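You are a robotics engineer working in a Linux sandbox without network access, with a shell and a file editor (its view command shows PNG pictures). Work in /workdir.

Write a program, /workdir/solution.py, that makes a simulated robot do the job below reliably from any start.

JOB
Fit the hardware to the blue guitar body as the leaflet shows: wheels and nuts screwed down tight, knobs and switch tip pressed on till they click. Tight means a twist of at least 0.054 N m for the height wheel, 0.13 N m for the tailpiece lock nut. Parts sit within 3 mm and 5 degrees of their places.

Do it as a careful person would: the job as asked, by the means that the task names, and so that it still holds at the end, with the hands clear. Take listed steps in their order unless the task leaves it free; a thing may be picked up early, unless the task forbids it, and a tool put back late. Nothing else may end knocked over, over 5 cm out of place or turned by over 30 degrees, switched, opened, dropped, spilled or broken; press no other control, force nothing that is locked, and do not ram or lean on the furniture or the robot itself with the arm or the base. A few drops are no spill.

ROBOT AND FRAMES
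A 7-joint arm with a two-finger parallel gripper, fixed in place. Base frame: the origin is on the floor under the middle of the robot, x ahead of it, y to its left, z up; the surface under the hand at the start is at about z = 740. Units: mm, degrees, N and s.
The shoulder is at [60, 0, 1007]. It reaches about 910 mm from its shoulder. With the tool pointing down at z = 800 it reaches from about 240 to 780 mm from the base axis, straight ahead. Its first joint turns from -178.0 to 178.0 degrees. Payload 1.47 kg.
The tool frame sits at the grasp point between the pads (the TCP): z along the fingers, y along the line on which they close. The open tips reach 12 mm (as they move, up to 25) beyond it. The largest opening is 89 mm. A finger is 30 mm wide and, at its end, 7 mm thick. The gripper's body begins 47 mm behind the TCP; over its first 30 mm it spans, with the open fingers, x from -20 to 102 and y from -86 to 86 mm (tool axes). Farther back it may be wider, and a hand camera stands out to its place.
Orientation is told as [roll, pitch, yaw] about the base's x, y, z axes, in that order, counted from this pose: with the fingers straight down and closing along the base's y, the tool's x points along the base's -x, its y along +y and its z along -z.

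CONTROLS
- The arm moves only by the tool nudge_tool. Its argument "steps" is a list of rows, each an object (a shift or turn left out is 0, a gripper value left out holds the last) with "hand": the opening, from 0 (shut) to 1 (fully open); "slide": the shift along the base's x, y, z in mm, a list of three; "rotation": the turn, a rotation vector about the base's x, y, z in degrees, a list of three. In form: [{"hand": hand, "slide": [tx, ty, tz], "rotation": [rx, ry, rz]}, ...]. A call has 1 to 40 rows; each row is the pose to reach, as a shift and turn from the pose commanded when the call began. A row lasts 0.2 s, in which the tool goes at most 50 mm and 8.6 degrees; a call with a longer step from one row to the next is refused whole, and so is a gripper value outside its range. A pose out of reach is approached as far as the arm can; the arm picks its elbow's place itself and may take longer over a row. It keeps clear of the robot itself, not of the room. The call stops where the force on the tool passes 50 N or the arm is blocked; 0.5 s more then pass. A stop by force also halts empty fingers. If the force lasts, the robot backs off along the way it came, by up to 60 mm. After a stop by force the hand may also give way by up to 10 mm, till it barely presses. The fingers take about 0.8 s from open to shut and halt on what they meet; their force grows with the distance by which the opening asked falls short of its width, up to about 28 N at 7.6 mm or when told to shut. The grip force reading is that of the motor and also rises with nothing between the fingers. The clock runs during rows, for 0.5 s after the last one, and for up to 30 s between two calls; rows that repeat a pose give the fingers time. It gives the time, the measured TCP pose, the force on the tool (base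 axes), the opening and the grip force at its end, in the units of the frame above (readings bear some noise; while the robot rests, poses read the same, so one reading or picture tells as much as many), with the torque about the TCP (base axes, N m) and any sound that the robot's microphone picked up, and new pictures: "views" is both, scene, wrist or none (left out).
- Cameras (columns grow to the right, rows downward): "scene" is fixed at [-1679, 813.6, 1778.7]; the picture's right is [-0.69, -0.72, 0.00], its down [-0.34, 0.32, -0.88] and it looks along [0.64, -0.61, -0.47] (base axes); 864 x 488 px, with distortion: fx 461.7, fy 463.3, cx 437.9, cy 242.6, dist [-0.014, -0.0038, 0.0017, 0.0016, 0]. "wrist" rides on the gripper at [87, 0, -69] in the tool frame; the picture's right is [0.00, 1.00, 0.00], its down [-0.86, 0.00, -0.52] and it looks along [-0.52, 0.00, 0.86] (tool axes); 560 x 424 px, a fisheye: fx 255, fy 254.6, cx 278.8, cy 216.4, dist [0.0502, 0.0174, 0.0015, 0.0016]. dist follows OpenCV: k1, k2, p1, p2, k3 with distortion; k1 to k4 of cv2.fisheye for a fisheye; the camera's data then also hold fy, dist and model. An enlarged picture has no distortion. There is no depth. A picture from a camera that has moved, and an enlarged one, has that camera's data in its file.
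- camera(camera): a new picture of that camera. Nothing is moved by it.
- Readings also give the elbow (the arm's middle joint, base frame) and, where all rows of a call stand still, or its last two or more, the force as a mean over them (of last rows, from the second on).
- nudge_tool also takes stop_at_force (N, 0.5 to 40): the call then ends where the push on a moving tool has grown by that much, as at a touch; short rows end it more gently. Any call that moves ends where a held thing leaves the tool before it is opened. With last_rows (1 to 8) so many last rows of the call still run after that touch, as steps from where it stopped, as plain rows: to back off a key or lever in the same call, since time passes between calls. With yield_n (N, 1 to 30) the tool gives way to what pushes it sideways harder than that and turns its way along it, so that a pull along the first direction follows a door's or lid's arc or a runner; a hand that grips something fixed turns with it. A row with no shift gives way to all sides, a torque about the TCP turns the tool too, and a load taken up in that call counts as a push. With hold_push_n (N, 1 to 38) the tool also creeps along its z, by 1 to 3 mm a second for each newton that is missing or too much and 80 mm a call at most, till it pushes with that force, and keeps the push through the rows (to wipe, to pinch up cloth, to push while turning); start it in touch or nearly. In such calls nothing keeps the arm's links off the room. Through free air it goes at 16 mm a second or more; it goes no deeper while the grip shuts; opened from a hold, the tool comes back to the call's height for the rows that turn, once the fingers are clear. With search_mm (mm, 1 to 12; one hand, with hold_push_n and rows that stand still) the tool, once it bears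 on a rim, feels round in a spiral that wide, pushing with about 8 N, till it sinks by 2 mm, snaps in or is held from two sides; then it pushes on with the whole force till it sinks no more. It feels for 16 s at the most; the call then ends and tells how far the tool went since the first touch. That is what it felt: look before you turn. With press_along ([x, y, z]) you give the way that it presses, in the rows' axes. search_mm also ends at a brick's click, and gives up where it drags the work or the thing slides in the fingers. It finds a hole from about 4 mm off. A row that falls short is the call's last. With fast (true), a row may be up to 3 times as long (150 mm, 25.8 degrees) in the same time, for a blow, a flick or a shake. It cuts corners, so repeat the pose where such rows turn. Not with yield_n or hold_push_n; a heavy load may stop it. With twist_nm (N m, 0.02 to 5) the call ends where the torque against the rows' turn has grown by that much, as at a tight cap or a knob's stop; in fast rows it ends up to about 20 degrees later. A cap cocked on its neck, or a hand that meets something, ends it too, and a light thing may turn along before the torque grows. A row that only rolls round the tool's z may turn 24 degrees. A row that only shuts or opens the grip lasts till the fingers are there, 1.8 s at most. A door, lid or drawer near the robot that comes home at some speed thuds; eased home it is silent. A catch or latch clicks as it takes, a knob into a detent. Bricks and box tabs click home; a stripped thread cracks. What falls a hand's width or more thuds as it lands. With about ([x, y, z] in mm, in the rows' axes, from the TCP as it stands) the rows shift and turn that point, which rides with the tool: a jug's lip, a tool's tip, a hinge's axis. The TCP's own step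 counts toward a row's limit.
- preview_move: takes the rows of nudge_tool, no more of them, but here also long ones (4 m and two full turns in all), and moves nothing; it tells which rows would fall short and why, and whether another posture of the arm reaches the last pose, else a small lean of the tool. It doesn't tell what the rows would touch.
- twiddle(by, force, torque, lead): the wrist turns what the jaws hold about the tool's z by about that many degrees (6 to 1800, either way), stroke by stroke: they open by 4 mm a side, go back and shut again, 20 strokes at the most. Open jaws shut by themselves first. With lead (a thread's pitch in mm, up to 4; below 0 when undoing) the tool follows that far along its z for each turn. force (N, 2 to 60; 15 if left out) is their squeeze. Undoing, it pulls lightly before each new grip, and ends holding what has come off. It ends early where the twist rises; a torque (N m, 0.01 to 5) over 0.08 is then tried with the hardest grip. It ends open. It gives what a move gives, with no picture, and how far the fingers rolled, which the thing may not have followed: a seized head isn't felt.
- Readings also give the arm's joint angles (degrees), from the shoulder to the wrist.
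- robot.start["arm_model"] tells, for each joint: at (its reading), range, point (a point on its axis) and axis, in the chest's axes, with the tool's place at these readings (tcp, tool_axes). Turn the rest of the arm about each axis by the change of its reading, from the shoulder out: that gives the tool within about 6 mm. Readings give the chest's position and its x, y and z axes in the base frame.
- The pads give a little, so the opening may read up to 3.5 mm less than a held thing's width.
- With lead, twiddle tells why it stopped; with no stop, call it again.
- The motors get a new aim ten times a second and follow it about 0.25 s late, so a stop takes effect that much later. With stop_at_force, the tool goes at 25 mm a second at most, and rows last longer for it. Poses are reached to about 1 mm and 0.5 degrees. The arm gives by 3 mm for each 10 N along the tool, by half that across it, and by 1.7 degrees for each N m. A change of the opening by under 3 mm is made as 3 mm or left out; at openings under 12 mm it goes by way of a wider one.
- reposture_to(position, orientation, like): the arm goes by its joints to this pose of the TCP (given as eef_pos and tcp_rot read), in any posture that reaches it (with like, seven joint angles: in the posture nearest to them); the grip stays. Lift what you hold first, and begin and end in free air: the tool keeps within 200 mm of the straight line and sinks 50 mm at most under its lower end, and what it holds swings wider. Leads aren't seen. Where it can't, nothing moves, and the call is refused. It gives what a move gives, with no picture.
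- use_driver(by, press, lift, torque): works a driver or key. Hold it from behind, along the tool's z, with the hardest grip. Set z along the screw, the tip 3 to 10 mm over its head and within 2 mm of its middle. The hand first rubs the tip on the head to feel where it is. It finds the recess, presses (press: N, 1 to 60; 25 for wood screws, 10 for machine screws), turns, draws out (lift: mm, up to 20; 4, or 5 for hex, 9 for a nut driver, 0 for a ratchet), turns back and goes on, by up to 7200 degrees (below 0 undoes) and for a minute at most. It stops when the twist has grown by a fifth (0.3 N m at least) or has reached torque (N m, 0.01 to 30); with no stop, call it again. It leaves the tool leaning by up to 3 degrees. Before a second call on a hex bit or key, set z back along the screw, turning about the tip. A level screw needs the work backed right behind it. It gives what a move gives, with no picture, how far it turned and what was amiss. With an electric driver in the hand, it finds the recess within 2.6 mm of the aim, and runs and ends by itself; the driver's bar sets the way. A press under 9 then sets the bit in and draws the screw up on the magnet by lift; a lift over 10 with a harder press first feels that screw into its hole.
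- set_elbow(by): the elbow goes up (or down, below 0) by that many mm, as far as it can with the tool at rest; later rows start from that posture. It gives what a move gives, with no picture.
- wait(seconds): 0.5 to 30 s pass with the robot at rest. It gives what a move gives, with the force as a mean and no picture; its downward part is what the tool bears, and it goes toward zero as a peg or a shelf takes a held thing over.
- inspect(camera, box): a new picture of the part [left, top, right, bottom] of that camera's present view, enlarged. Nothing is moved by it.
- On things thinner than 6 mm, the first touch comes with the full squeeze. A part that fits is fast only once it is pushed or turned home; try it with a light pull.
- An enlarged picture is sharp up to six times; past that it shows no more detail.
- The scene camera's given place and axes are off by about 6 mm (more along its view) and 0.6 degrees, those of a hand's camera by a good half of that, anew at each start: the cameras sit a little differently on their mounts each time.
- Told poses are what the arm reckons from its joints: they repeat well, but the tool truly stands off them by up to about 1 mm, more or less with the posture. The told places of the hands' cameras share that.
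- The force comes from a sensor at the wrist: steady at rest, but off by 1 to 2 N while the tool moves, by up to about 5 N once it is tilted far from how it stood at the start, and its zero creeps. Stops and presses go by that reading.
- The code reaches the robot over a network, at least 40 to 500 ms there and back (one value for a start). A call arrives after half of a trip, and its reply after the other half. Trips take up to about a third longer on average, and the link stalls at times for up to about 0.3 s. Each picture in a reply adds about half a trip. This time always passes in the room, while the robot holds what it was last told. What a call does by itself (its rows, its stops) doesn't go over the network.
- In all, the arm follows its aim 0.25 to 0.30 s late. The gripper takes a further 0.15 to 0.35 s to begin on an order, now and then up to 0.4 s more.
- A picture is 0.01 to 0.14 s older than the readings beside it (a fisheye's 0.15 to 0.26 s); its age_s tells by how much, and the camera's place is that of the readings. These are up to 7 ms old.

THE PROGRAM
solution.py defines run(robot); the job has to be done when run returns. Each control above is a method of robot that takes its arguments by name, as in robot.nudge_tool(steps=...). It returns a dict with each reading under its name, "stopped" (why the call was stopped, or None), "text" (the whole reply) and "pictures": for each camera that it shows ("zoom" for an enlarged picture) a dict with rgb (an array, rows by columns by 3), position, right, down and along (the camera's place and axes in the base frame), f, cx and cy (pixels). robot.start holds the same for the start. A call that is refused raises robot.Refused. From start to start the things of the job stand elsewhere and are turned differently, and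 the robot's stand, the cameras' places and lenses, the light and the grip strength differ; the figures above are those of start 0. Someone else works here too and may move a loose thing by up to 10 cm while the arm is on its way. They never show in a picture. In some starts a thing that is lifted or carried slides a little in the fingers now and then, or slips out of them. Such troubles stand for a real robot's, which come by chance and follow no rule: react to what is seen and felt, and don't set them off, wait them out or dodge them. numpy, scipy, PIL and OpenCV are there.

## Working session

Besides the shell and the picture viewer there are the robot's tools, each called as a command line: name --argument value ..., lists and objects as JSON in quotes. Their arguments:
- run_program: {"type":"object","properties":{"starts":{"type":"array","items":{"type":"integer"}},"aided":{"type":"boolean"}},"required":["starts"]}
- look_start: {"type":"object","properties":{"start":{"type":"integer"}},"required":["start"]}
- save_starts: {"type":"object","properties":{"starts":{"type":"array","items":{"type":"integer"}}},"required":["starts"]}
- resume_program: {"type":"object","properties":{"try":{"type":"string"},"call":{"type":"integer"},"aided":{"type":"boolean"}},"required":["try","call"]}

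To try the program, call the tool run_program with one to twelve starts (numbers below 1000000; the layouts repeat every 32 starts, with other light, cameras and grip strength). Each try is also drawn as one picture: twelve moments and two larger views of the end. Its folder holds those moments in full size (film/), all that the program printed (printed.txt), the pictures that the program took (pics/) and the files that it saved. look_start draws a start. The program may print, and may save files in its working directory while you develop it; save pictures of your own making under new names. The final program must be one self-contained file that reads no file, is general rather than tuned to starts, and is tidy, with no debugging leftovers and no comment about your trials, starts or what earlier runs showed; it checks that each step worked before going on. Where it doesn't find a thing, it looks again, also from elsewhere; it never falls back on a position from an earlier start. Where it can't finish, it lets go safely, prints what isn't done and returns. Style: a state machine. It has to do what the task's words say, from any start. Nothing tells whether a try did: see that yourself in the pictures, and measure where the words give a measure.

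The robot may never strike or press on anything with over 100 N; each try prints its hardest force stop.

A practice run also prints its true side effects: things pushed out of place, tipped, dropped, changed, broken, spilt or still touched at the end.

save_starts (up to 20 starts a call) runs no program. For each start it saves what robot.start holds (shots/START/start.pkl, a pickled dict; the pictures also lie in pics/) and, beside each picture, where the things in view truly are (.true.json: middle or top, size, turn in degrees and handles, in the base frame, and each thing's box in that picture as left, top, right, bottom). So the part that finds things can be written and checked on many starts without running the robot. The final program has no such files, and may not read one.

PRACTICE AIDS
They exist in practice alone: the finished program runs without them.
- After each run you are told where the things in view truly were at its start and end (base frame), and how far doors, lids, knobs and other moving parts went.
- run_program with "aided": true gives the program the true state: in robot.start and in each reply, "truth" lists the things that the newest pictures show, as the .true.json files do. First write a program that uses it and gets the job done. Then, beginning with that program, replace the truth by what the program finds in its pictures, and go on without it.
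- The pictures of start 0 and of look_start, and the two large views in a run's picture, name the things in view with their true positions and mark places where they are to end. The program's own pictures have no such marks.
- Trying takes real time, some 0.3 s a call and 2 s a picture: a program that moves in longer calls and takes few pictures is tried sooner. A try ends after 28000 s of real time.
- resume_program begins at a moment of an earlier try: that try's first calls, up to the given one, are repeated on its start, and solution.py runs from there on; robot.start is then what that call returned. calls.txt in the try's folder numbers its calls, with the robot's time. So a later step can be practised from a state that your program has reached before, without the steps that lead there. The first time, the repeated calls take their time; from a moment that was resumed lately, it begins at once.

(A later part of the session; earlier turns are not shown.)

```bash
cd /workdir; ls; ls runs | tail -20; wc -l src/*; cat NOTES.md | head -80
```

```text
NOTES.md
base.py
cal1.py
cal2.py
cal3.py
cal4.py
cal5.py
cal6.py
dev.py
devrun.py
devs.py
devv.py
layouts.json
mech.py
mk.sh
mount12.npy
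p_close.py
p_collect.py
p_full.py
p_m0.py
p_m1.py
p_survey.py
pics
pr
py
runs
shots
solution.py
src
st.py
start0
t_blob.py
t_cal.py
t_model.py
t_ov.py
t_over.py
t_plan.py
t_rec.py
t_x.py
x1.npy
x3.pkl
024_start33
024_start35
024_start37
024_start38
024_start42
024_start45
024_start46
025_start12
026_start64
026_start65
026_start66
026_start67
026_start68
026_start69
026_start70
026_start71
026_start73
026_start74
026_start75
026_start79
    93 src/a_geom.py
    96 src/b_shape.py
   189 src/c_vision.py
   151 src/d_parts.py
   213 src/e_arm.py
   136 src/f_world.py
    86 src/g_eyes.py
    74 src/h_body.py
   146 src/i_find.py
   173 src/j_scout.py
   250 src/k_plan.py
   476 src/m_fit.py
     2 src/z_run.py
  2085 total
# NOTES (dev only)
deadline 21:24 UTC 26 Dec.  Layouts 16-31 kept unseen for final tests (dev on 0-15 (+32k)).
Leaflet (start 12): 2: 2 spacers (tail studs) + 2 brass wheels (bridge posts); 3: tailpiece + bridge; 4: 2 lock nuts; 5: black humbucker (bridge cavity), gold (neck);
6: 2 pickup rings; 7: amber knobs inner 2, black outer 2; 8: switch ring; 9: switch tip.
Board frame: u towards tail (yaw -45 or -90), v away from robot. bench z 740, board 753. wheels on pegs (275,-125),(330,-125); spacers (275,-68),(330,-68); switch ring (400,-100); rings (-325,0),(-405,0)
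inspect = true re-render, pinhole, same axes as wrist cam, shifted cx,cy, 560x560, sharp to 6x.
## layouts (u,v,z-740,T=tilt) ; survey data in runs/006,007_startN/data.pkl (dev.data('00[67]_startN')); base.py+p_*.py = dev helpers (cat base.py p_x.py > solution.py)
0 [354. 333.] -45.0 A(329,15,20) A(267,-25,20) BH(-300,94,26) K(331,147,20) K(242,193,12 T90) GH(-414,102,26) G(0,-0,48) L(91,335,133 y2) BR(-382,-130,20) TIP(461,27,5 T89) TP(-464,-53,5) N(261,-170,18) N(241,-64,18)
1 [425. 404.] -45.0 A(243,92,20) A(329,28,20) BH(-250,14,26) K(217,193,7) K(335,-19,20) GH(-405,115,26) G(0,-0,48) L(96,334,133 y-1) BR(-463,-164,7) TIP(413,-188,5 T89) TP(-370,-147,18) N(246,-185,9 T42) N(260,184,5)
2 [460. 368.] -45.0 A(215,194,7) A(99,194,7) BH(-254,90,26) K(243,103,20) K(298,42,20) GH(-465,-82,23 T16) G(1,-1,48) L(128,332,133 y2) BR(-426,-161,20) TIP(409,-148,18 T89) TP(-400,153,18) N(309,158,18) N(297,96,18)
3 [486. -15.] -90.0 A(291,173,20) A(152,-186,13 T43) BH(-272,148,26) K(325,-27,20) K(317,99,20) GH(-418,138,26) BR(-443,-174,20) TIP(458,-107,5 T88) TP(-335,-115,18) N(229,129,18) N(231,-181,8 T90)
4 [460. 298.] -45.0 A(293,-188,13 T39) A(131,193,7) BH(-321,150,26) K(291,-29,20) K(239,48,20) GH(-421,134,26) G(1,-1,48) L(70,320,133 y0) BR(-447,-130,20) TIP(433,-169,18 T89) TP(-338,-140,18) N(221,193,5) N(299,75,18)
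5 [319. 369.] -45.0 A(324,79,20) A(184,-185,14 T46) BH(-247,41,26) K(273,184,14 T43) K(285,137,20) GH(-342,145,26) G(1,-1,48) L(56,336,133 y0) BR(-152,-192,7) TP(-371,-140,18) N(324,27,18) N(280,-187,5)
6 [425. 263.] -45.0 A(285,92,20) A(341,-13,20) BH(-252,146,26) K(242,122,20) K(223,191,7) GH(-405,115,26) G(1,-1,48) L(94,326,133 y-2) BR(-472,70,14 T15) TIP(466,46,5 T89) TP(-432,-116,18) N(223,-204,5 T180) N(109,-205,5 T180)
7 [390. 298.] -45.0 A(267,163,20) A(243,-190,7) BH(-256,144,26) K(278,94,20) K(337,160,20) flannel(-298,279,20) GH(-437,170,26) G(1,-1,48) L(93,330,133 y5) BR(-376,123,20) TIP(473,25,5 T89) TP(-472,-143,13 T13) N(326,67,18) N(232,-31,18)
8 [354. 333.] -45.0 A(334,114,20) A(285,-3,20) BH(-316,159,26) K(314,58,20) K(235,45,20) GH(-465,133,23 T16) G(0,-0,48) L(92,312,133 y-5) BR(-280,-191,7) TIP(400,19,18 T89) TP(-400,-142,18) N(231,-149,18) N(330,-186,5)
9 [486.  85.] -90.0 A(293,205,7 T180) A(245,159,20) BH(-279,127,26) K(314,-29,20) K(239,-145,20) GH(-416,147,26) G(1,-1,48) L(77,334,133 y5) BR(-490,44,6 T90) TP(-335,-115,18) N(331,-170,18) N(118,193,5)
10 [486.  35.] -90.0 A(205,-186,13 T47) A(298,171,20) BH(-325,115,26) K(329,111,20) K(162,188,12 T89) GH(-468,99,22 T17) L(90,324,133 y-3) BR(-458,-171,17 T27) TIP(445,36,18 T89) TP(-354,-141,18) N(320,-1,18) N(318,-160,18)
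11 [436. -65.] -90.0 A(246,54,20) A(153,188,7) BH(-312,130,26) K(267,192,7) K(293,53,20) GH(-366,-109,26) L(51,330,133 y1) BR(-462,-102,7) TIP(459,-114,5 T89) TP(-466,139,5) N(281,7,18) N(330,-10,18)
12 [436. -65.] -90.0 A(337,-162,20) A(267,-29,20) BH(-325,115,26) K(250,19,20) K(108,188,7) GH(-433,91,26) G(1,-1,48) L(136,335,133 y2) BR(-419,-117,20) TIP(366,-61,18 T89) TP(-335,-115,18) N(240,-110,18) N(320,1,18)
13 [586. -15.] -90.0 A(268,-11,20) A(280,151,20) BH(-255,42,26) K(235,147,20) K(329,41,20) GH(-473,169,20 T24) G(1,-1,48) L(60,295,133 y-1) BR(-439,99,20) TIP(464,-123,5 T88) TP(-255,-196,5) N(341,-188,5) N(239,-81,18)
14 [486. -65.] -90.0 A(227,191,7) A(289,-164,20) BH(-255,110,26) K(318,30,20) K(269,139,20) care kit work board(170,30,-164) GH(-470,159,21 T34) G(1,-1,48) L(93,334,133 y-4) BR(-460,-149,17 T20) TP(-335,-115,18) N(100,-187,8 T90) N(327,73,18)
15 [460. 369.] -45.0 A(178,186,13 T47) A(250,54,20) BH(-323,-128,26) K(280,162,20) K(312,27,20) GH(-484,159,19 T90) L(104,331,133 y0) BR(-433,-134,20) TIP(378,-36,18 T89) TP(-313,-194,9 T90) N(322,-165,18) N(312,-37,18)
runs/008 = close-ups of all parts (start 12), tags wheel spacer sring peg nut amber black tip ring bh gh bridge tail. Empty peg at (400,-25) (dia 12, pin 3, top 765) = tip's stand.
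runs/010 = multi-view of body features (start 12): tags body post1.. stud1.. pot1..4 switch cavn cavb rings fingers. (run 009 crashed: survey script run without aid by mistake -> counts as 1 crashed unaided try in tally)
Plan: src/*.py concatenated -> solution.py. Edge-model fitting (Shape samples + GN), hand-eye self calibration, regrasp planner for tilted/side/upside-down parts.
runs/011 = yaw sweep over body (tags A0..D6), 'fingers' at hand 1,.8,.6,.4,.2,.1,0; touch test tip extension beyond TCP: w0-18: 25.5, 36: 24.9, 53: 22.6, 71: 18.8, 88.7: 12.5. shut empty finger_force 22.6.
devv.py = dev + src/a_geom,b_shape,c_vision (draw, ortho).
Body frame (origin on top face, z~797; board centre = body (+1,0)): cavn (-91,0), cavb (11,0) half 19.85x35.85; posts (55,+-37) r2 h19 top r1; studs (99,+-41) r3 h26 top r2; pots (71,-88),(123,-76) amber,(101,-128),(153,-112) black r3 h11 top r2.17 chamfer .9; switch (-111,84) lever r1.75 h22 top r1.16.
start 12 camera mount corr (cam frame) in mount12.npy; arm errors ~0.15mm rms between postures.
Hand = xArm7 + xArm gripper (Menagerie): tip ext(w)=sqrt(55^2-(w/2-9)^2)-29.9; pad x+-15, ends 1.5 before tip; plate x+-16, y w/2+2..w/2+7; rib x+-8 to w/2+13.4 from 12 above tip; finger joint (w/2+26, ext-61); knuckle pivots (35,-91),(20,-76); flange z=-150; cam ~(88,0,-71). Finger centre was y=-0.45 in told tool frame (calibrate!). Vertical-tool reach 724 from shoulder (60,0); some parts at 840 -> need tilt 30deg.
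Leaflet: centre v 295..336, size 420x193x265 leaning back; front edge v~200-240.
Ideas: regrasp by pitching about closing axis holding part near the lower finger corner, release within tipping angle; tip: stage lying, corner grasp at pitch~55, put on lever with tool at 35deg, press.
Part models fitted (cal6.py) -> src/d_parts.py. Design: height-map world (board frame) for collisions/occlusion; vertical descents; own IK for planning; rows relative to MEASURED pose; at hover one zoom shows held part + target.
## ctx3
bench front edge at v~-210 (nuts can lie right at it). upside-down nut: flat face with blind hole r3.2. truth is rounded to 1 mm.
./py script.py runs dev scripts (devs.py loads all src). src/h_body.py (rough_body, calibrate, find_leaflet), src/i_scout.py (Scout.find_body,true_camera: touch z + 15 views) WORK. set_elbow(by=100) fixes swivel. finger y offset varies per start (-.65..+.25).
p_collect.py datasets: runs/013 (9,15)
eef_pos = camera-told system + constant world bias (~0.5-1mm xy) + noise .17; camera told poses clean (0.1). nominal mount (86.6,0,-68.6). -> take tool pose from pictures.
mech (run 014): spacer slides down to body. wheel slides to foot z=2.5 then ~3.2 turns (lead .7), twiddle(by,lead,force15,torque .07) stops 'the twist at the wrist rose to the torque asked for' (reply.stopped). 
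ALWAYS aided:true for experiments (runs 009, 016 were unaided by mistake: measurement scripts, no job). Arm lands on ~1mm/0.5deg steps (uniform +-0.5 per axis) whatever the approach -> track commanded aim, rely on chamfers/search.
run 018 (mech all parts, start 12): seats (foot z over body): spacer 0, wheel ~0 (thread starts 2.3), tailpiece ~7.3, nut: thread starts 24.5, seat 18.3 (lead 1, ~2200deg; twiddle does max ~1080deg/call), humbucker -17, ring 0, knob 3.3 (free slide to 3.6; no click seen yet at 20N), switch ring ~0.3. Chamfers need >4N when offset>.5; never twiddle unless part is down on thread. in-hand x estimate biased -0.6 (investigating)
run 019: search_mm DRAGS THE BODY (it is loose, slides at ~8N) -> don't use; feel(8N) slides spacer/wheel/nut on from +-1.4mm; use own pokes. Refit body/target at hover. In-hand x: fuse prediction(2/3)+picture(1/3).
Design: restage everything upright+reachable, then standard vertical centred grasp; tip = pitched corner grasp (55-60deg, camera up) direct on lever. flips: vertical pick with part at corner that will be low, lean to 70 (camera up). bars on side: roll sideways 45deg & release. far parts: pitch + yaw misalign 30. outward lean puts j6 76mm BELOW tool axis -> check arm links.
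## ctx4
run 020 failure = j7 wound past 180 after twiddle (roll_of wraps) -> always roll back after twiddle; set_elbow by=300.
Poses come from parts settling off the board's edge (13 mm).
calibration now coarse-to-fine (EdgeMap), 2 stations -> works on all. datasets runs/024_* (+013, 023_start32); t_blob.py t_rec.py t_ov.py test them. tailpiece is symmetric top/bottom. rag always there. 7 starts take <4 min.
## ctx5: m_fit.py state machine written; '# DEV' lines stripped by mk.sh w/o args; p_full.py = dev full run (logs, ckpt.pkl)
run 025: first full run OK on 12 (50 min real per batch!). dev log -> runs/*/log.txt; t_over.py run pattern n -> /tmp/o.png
```

```bash
cd /workdir; cat src/m_fit.py
```

```text
# ---------------------------------------------------------------- the job, as a state machine

ATTEMPTS = 12
HOVER_HEIGHT = 32.0
POKES = [(0, 0), (1.1, 0), (-1.1, 0), (2.2, 0), (-2.2, 0), (0.6, 1), (-0.6, -1), (-0.6, 1), (0.6, -1), (3.3, 0), (-3.3, 0)]


class State(enum.Enum):
    FIND_BODY = enum.auto()
    TRUE_CAMERA = enum.auto()
    SURVEY = enum.auto()
    NEXT_STEP = enum.auto()
    LOCATE = enum.auto()
    SEARCH = enum.auto()
    PLAN = enum.auto()
    SHOVE = enum.auto()
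    PICK = enum.auto()
    RESTAGE = enum.auto()
    HOVER = enum.auto()
    INSERT = enum.auto()
    SCREW = enum.auto()
    PRESS = enum.auto()
    CHECK = enum.auto()
    INSPECT = enum.auto()
    RECOVER = enum.auto()
    GIVE_UP = enum.auto()
    DONE = enum.auto()


class Fitter:
    """Each state has a method of its name, which does that state's work and gives the next state."""

    def __init__(self, robot):
        self.robot, self.arm = robot, Arm(robot)
        self.eyes = Eyes(robot, self.arm)
        self.scout = Scout(robot, self.arm, self.eyes)
        self.placed, self.attempts = {}, collections.Counter()
        self.step = self.part = self.grasp = self.place = self.failed = self.last_seen = self.doubted = None
        self.shunned, self.direct, self.holding, self.clicks, self.unsure = [], False, False, 0, None

    def run(self, state=State.FIND_BODY):
        while state is not State.DONE:
            log(self, state)  # DEV
            try:
                state = getattr(self, state.name.lower())()
            except (Trouble, self.robot.Refused) as trouble:
                print(f"Trouble in {state.name}: {trouble}")
                self.attempts[self.step] += 1
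                self.failed = self.failed if state is State.RECOVER else state
                spent = self.attempts[self.step] > ATTEMPTS
                state = State.DONE if state is State.GIVE_UP else State.GIVE_UP if spent else State.RECOVER
        for step in STEPS:
            if step not in self.placed:
                print(f"Not done: the {step.kind.name} at {step.at} on the body")

    # ------------------------------------------------------------ helpers

    @property
    def world(self):
        return self.scout.world

    def planner(self):
        return Planner(self.arm, self.eyes, self.world, self.part, self.step, self.shunned)

    def loose(self, kind):
        return [part for part in self.world.parts if part.kind is kind and not part.fitted]

    def all_known(self, kinds):
        known = collections.Counter(part.kind for part in self.world.parts)
        return all(known[kind] >= sum(step.kind is kind for step in STEPS) for kind in kinds)

    def jaws_full(self):
        return self.grasp.width - 4 < self.arm.opening < self.grasp.width + 2.5

    def foot_height(self):
        """The height of the held part's foot over the body."""
        return self.world.body.local((self.arm.tool @ self.grasp.held).p)[2]

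    def tool_for(self, height, aside=(0, 0), twist=0.0):
        """The tool's pose with the held part at a height over its place, shifted along the jaws' width and their line."""
        place = self.world.body @ Pose((*self.place.p[:2], height), turn(Z, twist) @ self.place.R)
        tool = place @ self.grasp.held.inverse()
        line = unit(tool.R[:, 1] * [1, 1, 0])
        return tool.shifted(aside[0] * np.cross(Z, line) + aside[1] * line)

    def carry(self, tool):
        travel(self.arm, self.world.relief([self.part]), tool, load=self.grasp.held @ self.part.kind.hull)
        if not self.jaws_full():
            raise Trouble(f"the {self.part.kind.name} has left the jaws")

    def let_go(self, spare):
        """Opens the jaws by some millimetres and draws the hand back."""
        arm = self.arm
        self.part.pose, self.part.views, self.holding = arm.tool @ self.grasp.held, [], False
        arm.grip(min(self.grasp.width + spare, FULL_OPENING))
        self.draw_back()

    def draw_back(self):
        if self.arm.feel(-way_in(self.arm.tool.R) * STANDOFF, 12, 2.5):
            raise Trouble(f"the hand did not come away freely ({self.arm.stopped})")

    def descend(self, tool, force):
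        """Goes straight to a pose, slowly at the end. Tells how far short of it a touch has left the tool."""
        arm, way = self.arm, way_in(tool.R)
        if (tool.p - arm.aim.p) @ way < 4 or not arm.feel(tool.p - 3 * way - arm.aim.p, force, 1.5):
            arm.feel(tool.p - arm.aim.p, force, 0.5)
        return (tool.p - arm.tool.p) @ way

    def beneath(self):
        """The humbucker that the present part is to go round, if it is a pickup ring."""
        return next((part for step, part in self.placed.items() if self.step.kind is PICKUP_RING and step.at == self.step.at), None)

    # ------------------------------------------------------------ getting to know the bench

    def find_body(self):
        self.scout.find_body()
        return State.TRUE_CAMERA

    def true_camera(self):
        self.scout.true_camera()
        return State.SURVEY

    def survey(self):
        world = self.world
        world.parts = [Part(kind, world.board @ Pose((*at, STAND_HEIGHT))) for at, kind, _ in STANDS if kind]
        for zones in (NEAR_ZONES, FAR_ZONES):
            if self.scout.search(zones, False, lambda: self.all_known({step.kind for step in STEPS})):
                break
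        return State.NEXT_STEP

    def next_step(self):
        todo = [step for step in STEPS if step not in self.placed]
        if not todo:
            return State.INSPECT
        self.step, self.part, self.shunned = todo[0], None, []
        return State.LOCATE

    def locate(self):
        choices = self.loose(self.step.kind)
        if self.part not in choices:
            self.part = max(choices, key=lambda part: part.pose.axis[2], default=None)
        if self.part is not None and not self.part.views:
            self.last_seen = self.part.centre
            self.part = self.scout.locate(self.part)
        return State.PLAN if self.part else State.SEARCH

    def search(self):
        """Looks for a missing part where it was last seen, then everywhere."""
        kind = self.step.kind
        nearby = [[tuple(self.world.board.local(self.last_seen)[:2])]] if self.last_seen is not None else []
        for zones in (*nearby, NEAR_ZONES + FAR_ZONES):
            if self.scout.search(zones, True, lambda: self.all_known([kind])):
                break
        if not self.loose(kind):
            self.attempts[self.step] += ATTEMPTS // 3
            raise Trouble(f"no {kind.name} is to be seen")
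        return State.LOCATE

    # ------------------------------------------------------------ taking a part

    def plan(self):
        self.attempts[self.step] += 1
        if self.attempts[self.step] > ATTEMPTS:
            return State.GIVE_UP
        planner = self.planner()
        self.grasp = planner.direct_grasp(self.part)
        self.direct = self.grasp is not None
        self.grasp = self.grasp or planner.staging_grasp()
        return State.PICK if self.grasp else State.SHOVE

    def shove(self):
        """Pushes a part away from what keeps the fingers from it."""
        shove = self.planner().shove()
        if shove is None:
            raise Trouble(f"there is no room to take the {self.part.kind.name}")
        tool, push = shove
        travel(self.arm, self.world.relief(), tool.shifted(-way_in(tool.R) * STANDOFF), FULL_OPENING)
        if self.descend(tool, 3) < 2:
            self.arm.feel(push, 5, 1.5)
            self.arm.feel(-unit(push) * 2, 5)
            self.part.pose = self.part.pose.shifted(0.6 * (self.arm.tool.p - tool.p) * [1, 1, 0])
        self.draw_back()
        self.part.views = []
        return State.LOCATE

    def pick(self):
        arm, part, grasp, kind = self.arm, self.part, self.grasp, self.part.kind
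        travel(arm, self.world.relief(), grasp.tool.shifted(-way_in(grasp.tool.R) * STANDOFF), grasp.opening)
        if self.has_moved(self.eyes.shoot(ball(part.centre, kind.radius + 10))):
            part.views = []
            return State.LOCATE
        self.shunned.append(grasp.tool.R)
        to_ground = 2.5 * (self.direct and kind is SWITCH_TIP)
        if self.descend(grasp.tool.shifted(-Z * to_ground), 2.5) > 1.8 + to_ground:
            raise Trouble(f"the fingers met something on their way to the {kind.name}")
        ground_error = hand_clearance(self.world.ground(), arm.tool, arm.opening, 0) if to_ground and arm.stopped else 0
        note("ground", ground_error, arm.stopped is not None) if to_ground else None  # DEV
        held = arm.tool.inverse() @ grasp.tool.shifted(Z * ground_error) @ grasp.held
        self.grasp = grasp._replace(held=held.shifted(Y * (grasp.held @ (Z * kind.waist) - held @ (Z * kind.waist))))
        arm.grip(0)
        note("gripped", arm.opening, "of", grasp.width, "F", arm.force, "lean", angle(grasp.tool.axis, -Z))  # DEV
        if not self.jaws_full():
            raise Trouble(f"the jaws shut to {arm.opening:.1f} mm, not to the width of the {kind.name}")
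        self.holding, self.clicks = True, arm.clicks
        self.draw_back()
        self.shunned.pop()
        return State.HOVER if self.direct else State.RESTAGE

    def has_moved(self, view):
        """Whether a view shows that the part is no longer where the grasp was planned for it."""
        part = self.part
        hidden = behind(self.world.relief([part], pins=False))
        seen, share = follow(part.kind.edges, part.pose, view, 6, (2, 2, 0.05, 0.05, 0.05, 2), hidden)
        length = match(part.kind, part.pose, [view], hidden)[1]
        note("before grasp", seen.p - part.pose.p, share, length)  # DEV
        confirmed = self.doubted is not None and np.linalg.norm(self.doubted - part.centre) < 1.5
        self.doubted = part.centre
        return not confirmed and length > 2 * part.kind.radius and (share < 0.35 or np.linalg.norm(seen.p - part.pose.p) > 1.5)

    def restage(self):
        """Sets the held part down on a free place of the board, to take it again in a better way."""
        kind = self.part.kind
        tool = self.planner().staging_pose(self.grasp)
        if tool is None:
            raise Trouble(f"there is no place to set the {kind.name} down")
        self.carry(tool.shifted(-way_in(tool.R) * STANDOFF))
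        short = self.descend(tool.shifted(way_in(tool.R) * 0.5), 2.5)
        note("set down short", short, "lean", angle(tool.axis, -Z), "T", angle((tool @ self.grasp.held).axis, Z), self.world.board.local(tool.p))  # DEV
        self.let_go(9)
        pose = self.part.pose
        if pose.axis[2] > 0.6:
            pose = pose.turned(swing(pose.axis, Z), self.part.centre)
        self.part.pose = pose.shifted(Z * (self.world.board.p[2] - (pose @ kind.hull)[:, 2].min()))
        return State.LOCATE

    # ------------------------------------------------------------ fitting it

    def hover(self):
        """Holds the part over its place, and sees just where the two are. A slanting hand needs two views for that."""
        kind = self.part.kind
        for afresh in (False, True):
            if afresh:
                self.scout.follow_body()
            self.place = self.planner().hold_at(self.grasp)
            if self.place is None:
                return State.RESTAGE
            spot = self.world.body @ (*self.step.at, 0)
            top = self.world.relief([self.part]).at(spot, 5) - spot[2]
            height, views = max(HOVER_HEIGHT, top + 8 + kind.half[0] * kind.round), []
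            place = ball(spot + Z * top / 2, kind.radius + 12)
            if abs(self.grasp.held.axis[2]) < 0.95:
                self.carry(self.tool_for(height + 75))
                views.append(self.eyes.shoot(place))
            self.carry(self.tool_for(height))
            views.append(self.eyes.shoot(np.vstack([ball(self.arm.tool @ self.grasp.held @ kind.middle, kind.radius + 6), place])))
            self.sight_part(views[-1])
            if self.sight_place(views) or afresh:
                return State.INSERT

    def sight_part(self, view):
        """Corrects the pose of the part in the jaws."""
        kind, held = self.part.kind, self.grasp.held
        expected, line = view.tool @ held, unit(view.tool.R[:, 1] * [1, 1, 0])
        axes, slanting = np.column_stack([np.cross(line, Z), line, Z]), abs(held.axis[2]) < 0.95
        slack = (*((0.05, 1.5, 1.5) if slanting else (1.5, 1.5, 0.05)), 0.3, 0.3, 0.01 if kind.round else 1)
        seen, share = follow(kind.edges, expected, view, 5, slack, behind(), axes)
        off = axes.T @ (seen.p - expected.p)
        dev_in_hand(self, view, expected, seen, share, axes)  # DEV
        if share > 0.35:
            off[0] *= 1 if abs(off[0]) > 1.5 else 1 / 3
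            self.grasp = self.grasp._replace(held=view.tool.inverse() @ Pose(expected.p + axes @ off, expected.R if kind.round else seen.R))

    def sight_place(self, views):
        """Corrects the body's pose by what shows round the place. Tells whether that was about as expected."""
        world, under, kind = self.world, self.beneath(), self.part.kind
        frame = world.body @ Pose((*self.step.at, 0))
        if under:
            edges = under.kind.edges.placed(frame.inverse() @ under.pose)
            hidden = behind(world.relief([self.part, under], pins=False))
        else:
            edges = EXACT_EDGES.placed(frame.inverse() @ world.body)
            edges = Edges(edges.rows[plan_distance(edges.point, np.zeros(3)) < kind.radius + 12])
            hidden = behind(world.relief([self.part], pins=False), Part(kind, views[-1].tool @ self.grasp.held))
        seen, share = follow(edges, frame, views[0], 4, (1, 1, 0.01, 0.01, 0.01, 0.2), hidden)
        if len(views) > 1:
            seen = fit_pose(edges, seen, views, (1.2, 0.8, 0.5, 0.5), (1, 1, 1, 0.01, 0.01, 0.01), hidden)
        note("place", views[0].tool.R.T @ (seen.p - frame.p), share, agreement(edges, seen, views, hidden)[1])  # DEV
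        good = share > 0.4 and plan_distance(seen.p, frame.p) < 2.5
        if good:
            world.move_body(seen.shifted(Z * (frame.p - seen.p)) @ frame.inverse() @ world.body)
        if under:
            lying = world.body.inverse() @ under.pose
            self.place = Pose(lying.p, turn(Z, wrap(2 * bearing(lying.R[:, 0])) / 2) @ self.place.R)
        return good

    def poke(self, aside, height):
        """Lowers the part from a height, twisting it if it is round and meets a rim. Tells how low its foot came."""
        arm, step = self.arm, self.step
        twist = TWIST if step.kind.round else 0
        if arm.aim.p[2] < self.tool_for(height).p[2]:
            arm.move(Pose([*arm.aim.p[:2], self.tool_for(height).p[2]], arm.aim.R), stride=3)
        start = self.tool_for(height, aside, -twist / 2)
        arm.move(Pose([*start.p[:2], arm.aim.p[2]], start.R))
        note("poke", aside, "off", (hand_axes(yaw_and_lean(arm.tool.R)[0]).T @ ((arm.tool @ self.grasp.held).p - self.world.body @ self.place.p))[:2], end="")  # DEV
        self.descend(self.tool_for(step.caught - 0.8, aside, -twist / 2), 3)
        note("touch", self.foot_height(), arm.force, end="")  # DEV
        for way in (1, -1):
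            before = self.foot_height()
            if before < step.caught:
                break
            arm.feel(-Z * min(3, before - step.caught + 2), 8, 0.4, way * twist, (arm.tool @ self.grasp.held).p)
            note("push", self.foot_height(), arm.force, end="")  # DEV
            if self.foot_height() > before - 0.5:
                break
        note("")  # DEV
        return self.foot_height()

    def insert(self):
        """Gets the part onto its pin or into its rim, and lowers it as far as the hand has room."""
        arm, step = self.arm, self.step
        heights = []
        for aside in POKES:
            heights.append(self.poke(aside, max(heights, default=step.clear) + 2))
            if heights[-1] < step.caught or not self.jaws_full():
                break
        else:
            if min(heights) > np.median(heights) - 1 or self.poke(POKES[np.argmin(heights)], max(heights) + 2) > min(heights) + 0.6:
                raise Trouble(f"the {step.kind.name} does not go onto its place")
        if not self.jaws_full():
            raise Trouble(f"the {step.kind.name} has left the jaws")
        relief, spare = self.world.relief([self.part]), 4.5
        drops = np.arange(0, self.foot_height() - step.home + 1, 0.5)
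        clear = [hand_clearance(relief, arm.aim.shifted(-Z * drop), self.grasp.width + spare) > 0.3 for drop in drops]
        room = drops[np.logical_and.accumulate(clear)].max(initial=0)
        if room > 0.5:
            self.descend(arm.aim.shifted(-Z * room), 5)
        note("lowered", self.foot_height(), "room", room, arm.force)  # DEV
        self.part.fitted = True
        if step.lead:
            self.part.pose, self.holding = arm.tool @ self.grasp.held, False
            return State.SCREW
        self.let_go(spare)
        self.part.pose = Pose(self.world.body @ (*self.place.p[:2], min(step.home + 2 * step.clicks, step.caught)), self.part.pose.R)
        return State.PRESS if step.clicks else State.CHECK

    def screw(self):
        """Turns the part down till the twist has twice risen to its torque."""
        arm, step, body, kind = self.arm, self.step, self.world.body, self.part.kind
        width = 2 * kind.half[0]
        axes = hand_axes(arm.azimuth(self.part.centre))
        height, tight = body.local(self.part.pose.p)[2], 0

        def at(foot):
            return Pose(body @ (*step.at, foot + kind.tips + tip_reach(width)) - axes @ self.eyes.grip_offset, axes)

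        if np.linalg.norm(arm.tool.p - at(height).p) > 5:
            travel(arm, self.world.relief(), at(height + STANDOFF), width + 8)
            if self.descend(at(height), 3) > 2:
                raise Trouble(f"the fingers met something on their way to the {kind.name}")
        arm.grip(width + 8)
        for _ in range(8):
            arm.move(at(height))
            turns = np.clip((height - step.home) / step.lead + 0.5, 1, 3)
            lead = np.clip((height - step.home) / turns, 0.02, step.lead)
            rolled = arm.twiddle(by=float(360 * turns), lead=float(lead), force=15, torque=step.torque)
            height = max(height - lead * rolled / 360, step.home)
            tight = tight + 1 if "rose to the torque" in (arm.stopped or "") else 0
            note("twiddle", turns, height, arm.stopped, rolled)  # DEV
            if tight == 2:
                break
        self.part.pose, self.part.fast = body @ Pose((*step.at, height)), tight == 2
        arm.move(at(height))
        dev_tightness(self)  # DEV
        self.draw_back()
        if tight < 2:
            raise Trouble(f"the {kind.name} does not come tight")
        return State.CHECK

    def press(self):
        """Presses the part home from above with the finger tips, harder each time till it clicks."""
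        arm, step, relief = self.arm, self.step, self.world.relief([self.part])
        top = self.world.body @ (*step.at, 0) + Z * (self.part.pose.p[2] - self.world.body.p[2] + step.kind.height)
        opening = 0 if step.kind is SWITCH_TIP else 6
        tools = [Pose(top + Z * tip_reach(opening) - R @ self.eyes.grip_offset, R) for R in map(hand_axes, range(0, 360, 30))]
        tool = min(tools, key=lambda tool: abs(arm.roll_of(tool)) + 1000 * (hand_clearance(relief, tool, opening) < 5))
        travel(arm, self.world.relief(), tool.shifted(Z * 15), opening)
        self.descend(tool.shifted(-Z * 10), 2.5)
        note("press touch", self.world.body.local(arm.tool.p)[2] - tip_reach(opening) - step.kind.height)  # DEV
        for force in (20, 29, 38):
            arm.feel(-Z * (force / 3 + 8), force, 0.5)
            note("press", force, self.world.body.local(arm.tool.p)[2] - tip_reach(opening) - step.kind.height, arm.force, arm.clicks - self.clicks)  # DEV
            arm.move(Pose(tool.p + Z * 1, tool.R), stride=3)
            self.part.fast = arm.clicks > self.clicks
            if self.part.fast:
                break
        self.part.pose = Pose(self.world.body @ (*step.at, step.home), self.part.pose.R)
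        self.draw_back()
        return State.CHECK

    def check(self):
        """Looks whether the part sits at its place."""
        world, step, part, kind = self.world, self.step, self.part, self.part.kind
        self.arm.grip(FULL_OPENING)
        views = self.scout.views_round(part.centre, kind.radius + 10, [part])
        hidden = behind(world.relief([part], pins=False))
        fits = [fit_pose(kind.edges, part.pose.shifted(Z * up), views, (2, 2, 1.2, 1.2, 0.7, 0.5, 0.5), (2, 2, 2, 3, 3, 3), hidden)
                for up in (0, 3, 6)]
        share, part.pose = max(((match(kind, fit, views, hidden)[0], fit) for fit in fits), key=lambda fit: fit[0])
        off = world.body.local(part.pose.p) - (*step.at, step.home)
        askew = 0 if kind.round else abs(wrap(2 * bearing(world.body.R.T @ part.pose.R[:, 0])) / 2)
        over_place = share > 0.42 and np.hypot(*off[:2]) < 2.2 and max(angle(part.pose.axis, Z), askew) < 3.5
        note("check", off, angle(part.pose.axis, Z), askew, share, len(views))  # DEV
        OVER.append((len(SHOTS) - 1, kind.name, part.pose.p, part.pose.R))  # DEV
        down = off[2] < 1.8
        if (part.fast and (down or not over_place)) if step.lead or step.clicks else (over_place and down):
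            self.placed[step] = part
            return State.NEXT_STEP
        self.placed.pop(step, None)
        self.attempts[step] += 1
        if over_place and (step.lead or step.clicks) and self.attempts[step] % 4:
            return State.SCREW if step.lead else State.PRESS
        print(f"The {kind.name} does not sit at its place")
        part.fitted, part.fast, part.views = False, False, []
        return State.LOCATE

    def inspect(self):
        """Looks over the whole work, and checks again each loose part that does not show where it was left."""
        world = self.world
        if self.unsure is None:
            view = self.scout.look(world.body @ (0, 20, 240), patch(world.body, (-145, 125), (-70, 115)))
            self.unsure = []
            for step, part in self.placed.items():
                share, length = match(part.kind, part.pose, [view], behind(world.relief([part], pins=False))) if view else (0, math.inf)
                note("inspect", part.kind.name, share, length)  # DEV
                if not part.fast and share < 0.45 and length > 3 * part.kind.radius:
                    self.unsure.append(step)
        if self.unsure:
            self.step = self.unsure.pop(0)
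            self.part = self.placed[self.step]
            return State.CHECK
        return State.DONE

    # ------------------------------------------------------------ when something has gone wrong

    def recover(self):
        """Frees the hand, and picks the work up again from what it then holds."""
        arm, part = self.arm, self.part
        if self.holding and not self.jaws_full():
            pose, self.holding = arm.tool @ self.grasp.held, False
            part.pose = pose.shifted(Z * (self.world.ground().at(pose.p) - (pose @ part.kind.hull)[:, 2].min()))
        if self.failed in (State.PICK, State.SCREW) and not self.holding:
            arm.grip(self.grasp.opening)
        self.draw_back()
        arm.untangle()
        if self.failed in (State.FIND_BODY, State.TRUE_CAMERA):
            return State.FIND_BODY
        if self.failed in (State.SURVEY, State.INSPECT):
            return self.failed
        if self.holding:
            part.fitted = False
            return State.RESTAGE
        if part is not None:
            part.views = []
        return State.CHECK if part is not None and part.fitted else State.LOCATE

    def give_up(self):
        """Sets down what the hand holds, on a free place if it can, and takes the hand away."""
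        arm = self.arm
        if self.holding and self.jaws_full():
            with contextlib.suppress(Trouble, self.robot.Refused):
                self.restage()
        if self.holding:
            self.descend(Pose([*arm.aim.p[:2], self.world.bench], arm.aim.R), 3)
            self.let_go(9)
        self.draw_back()
        return State.DONE
```

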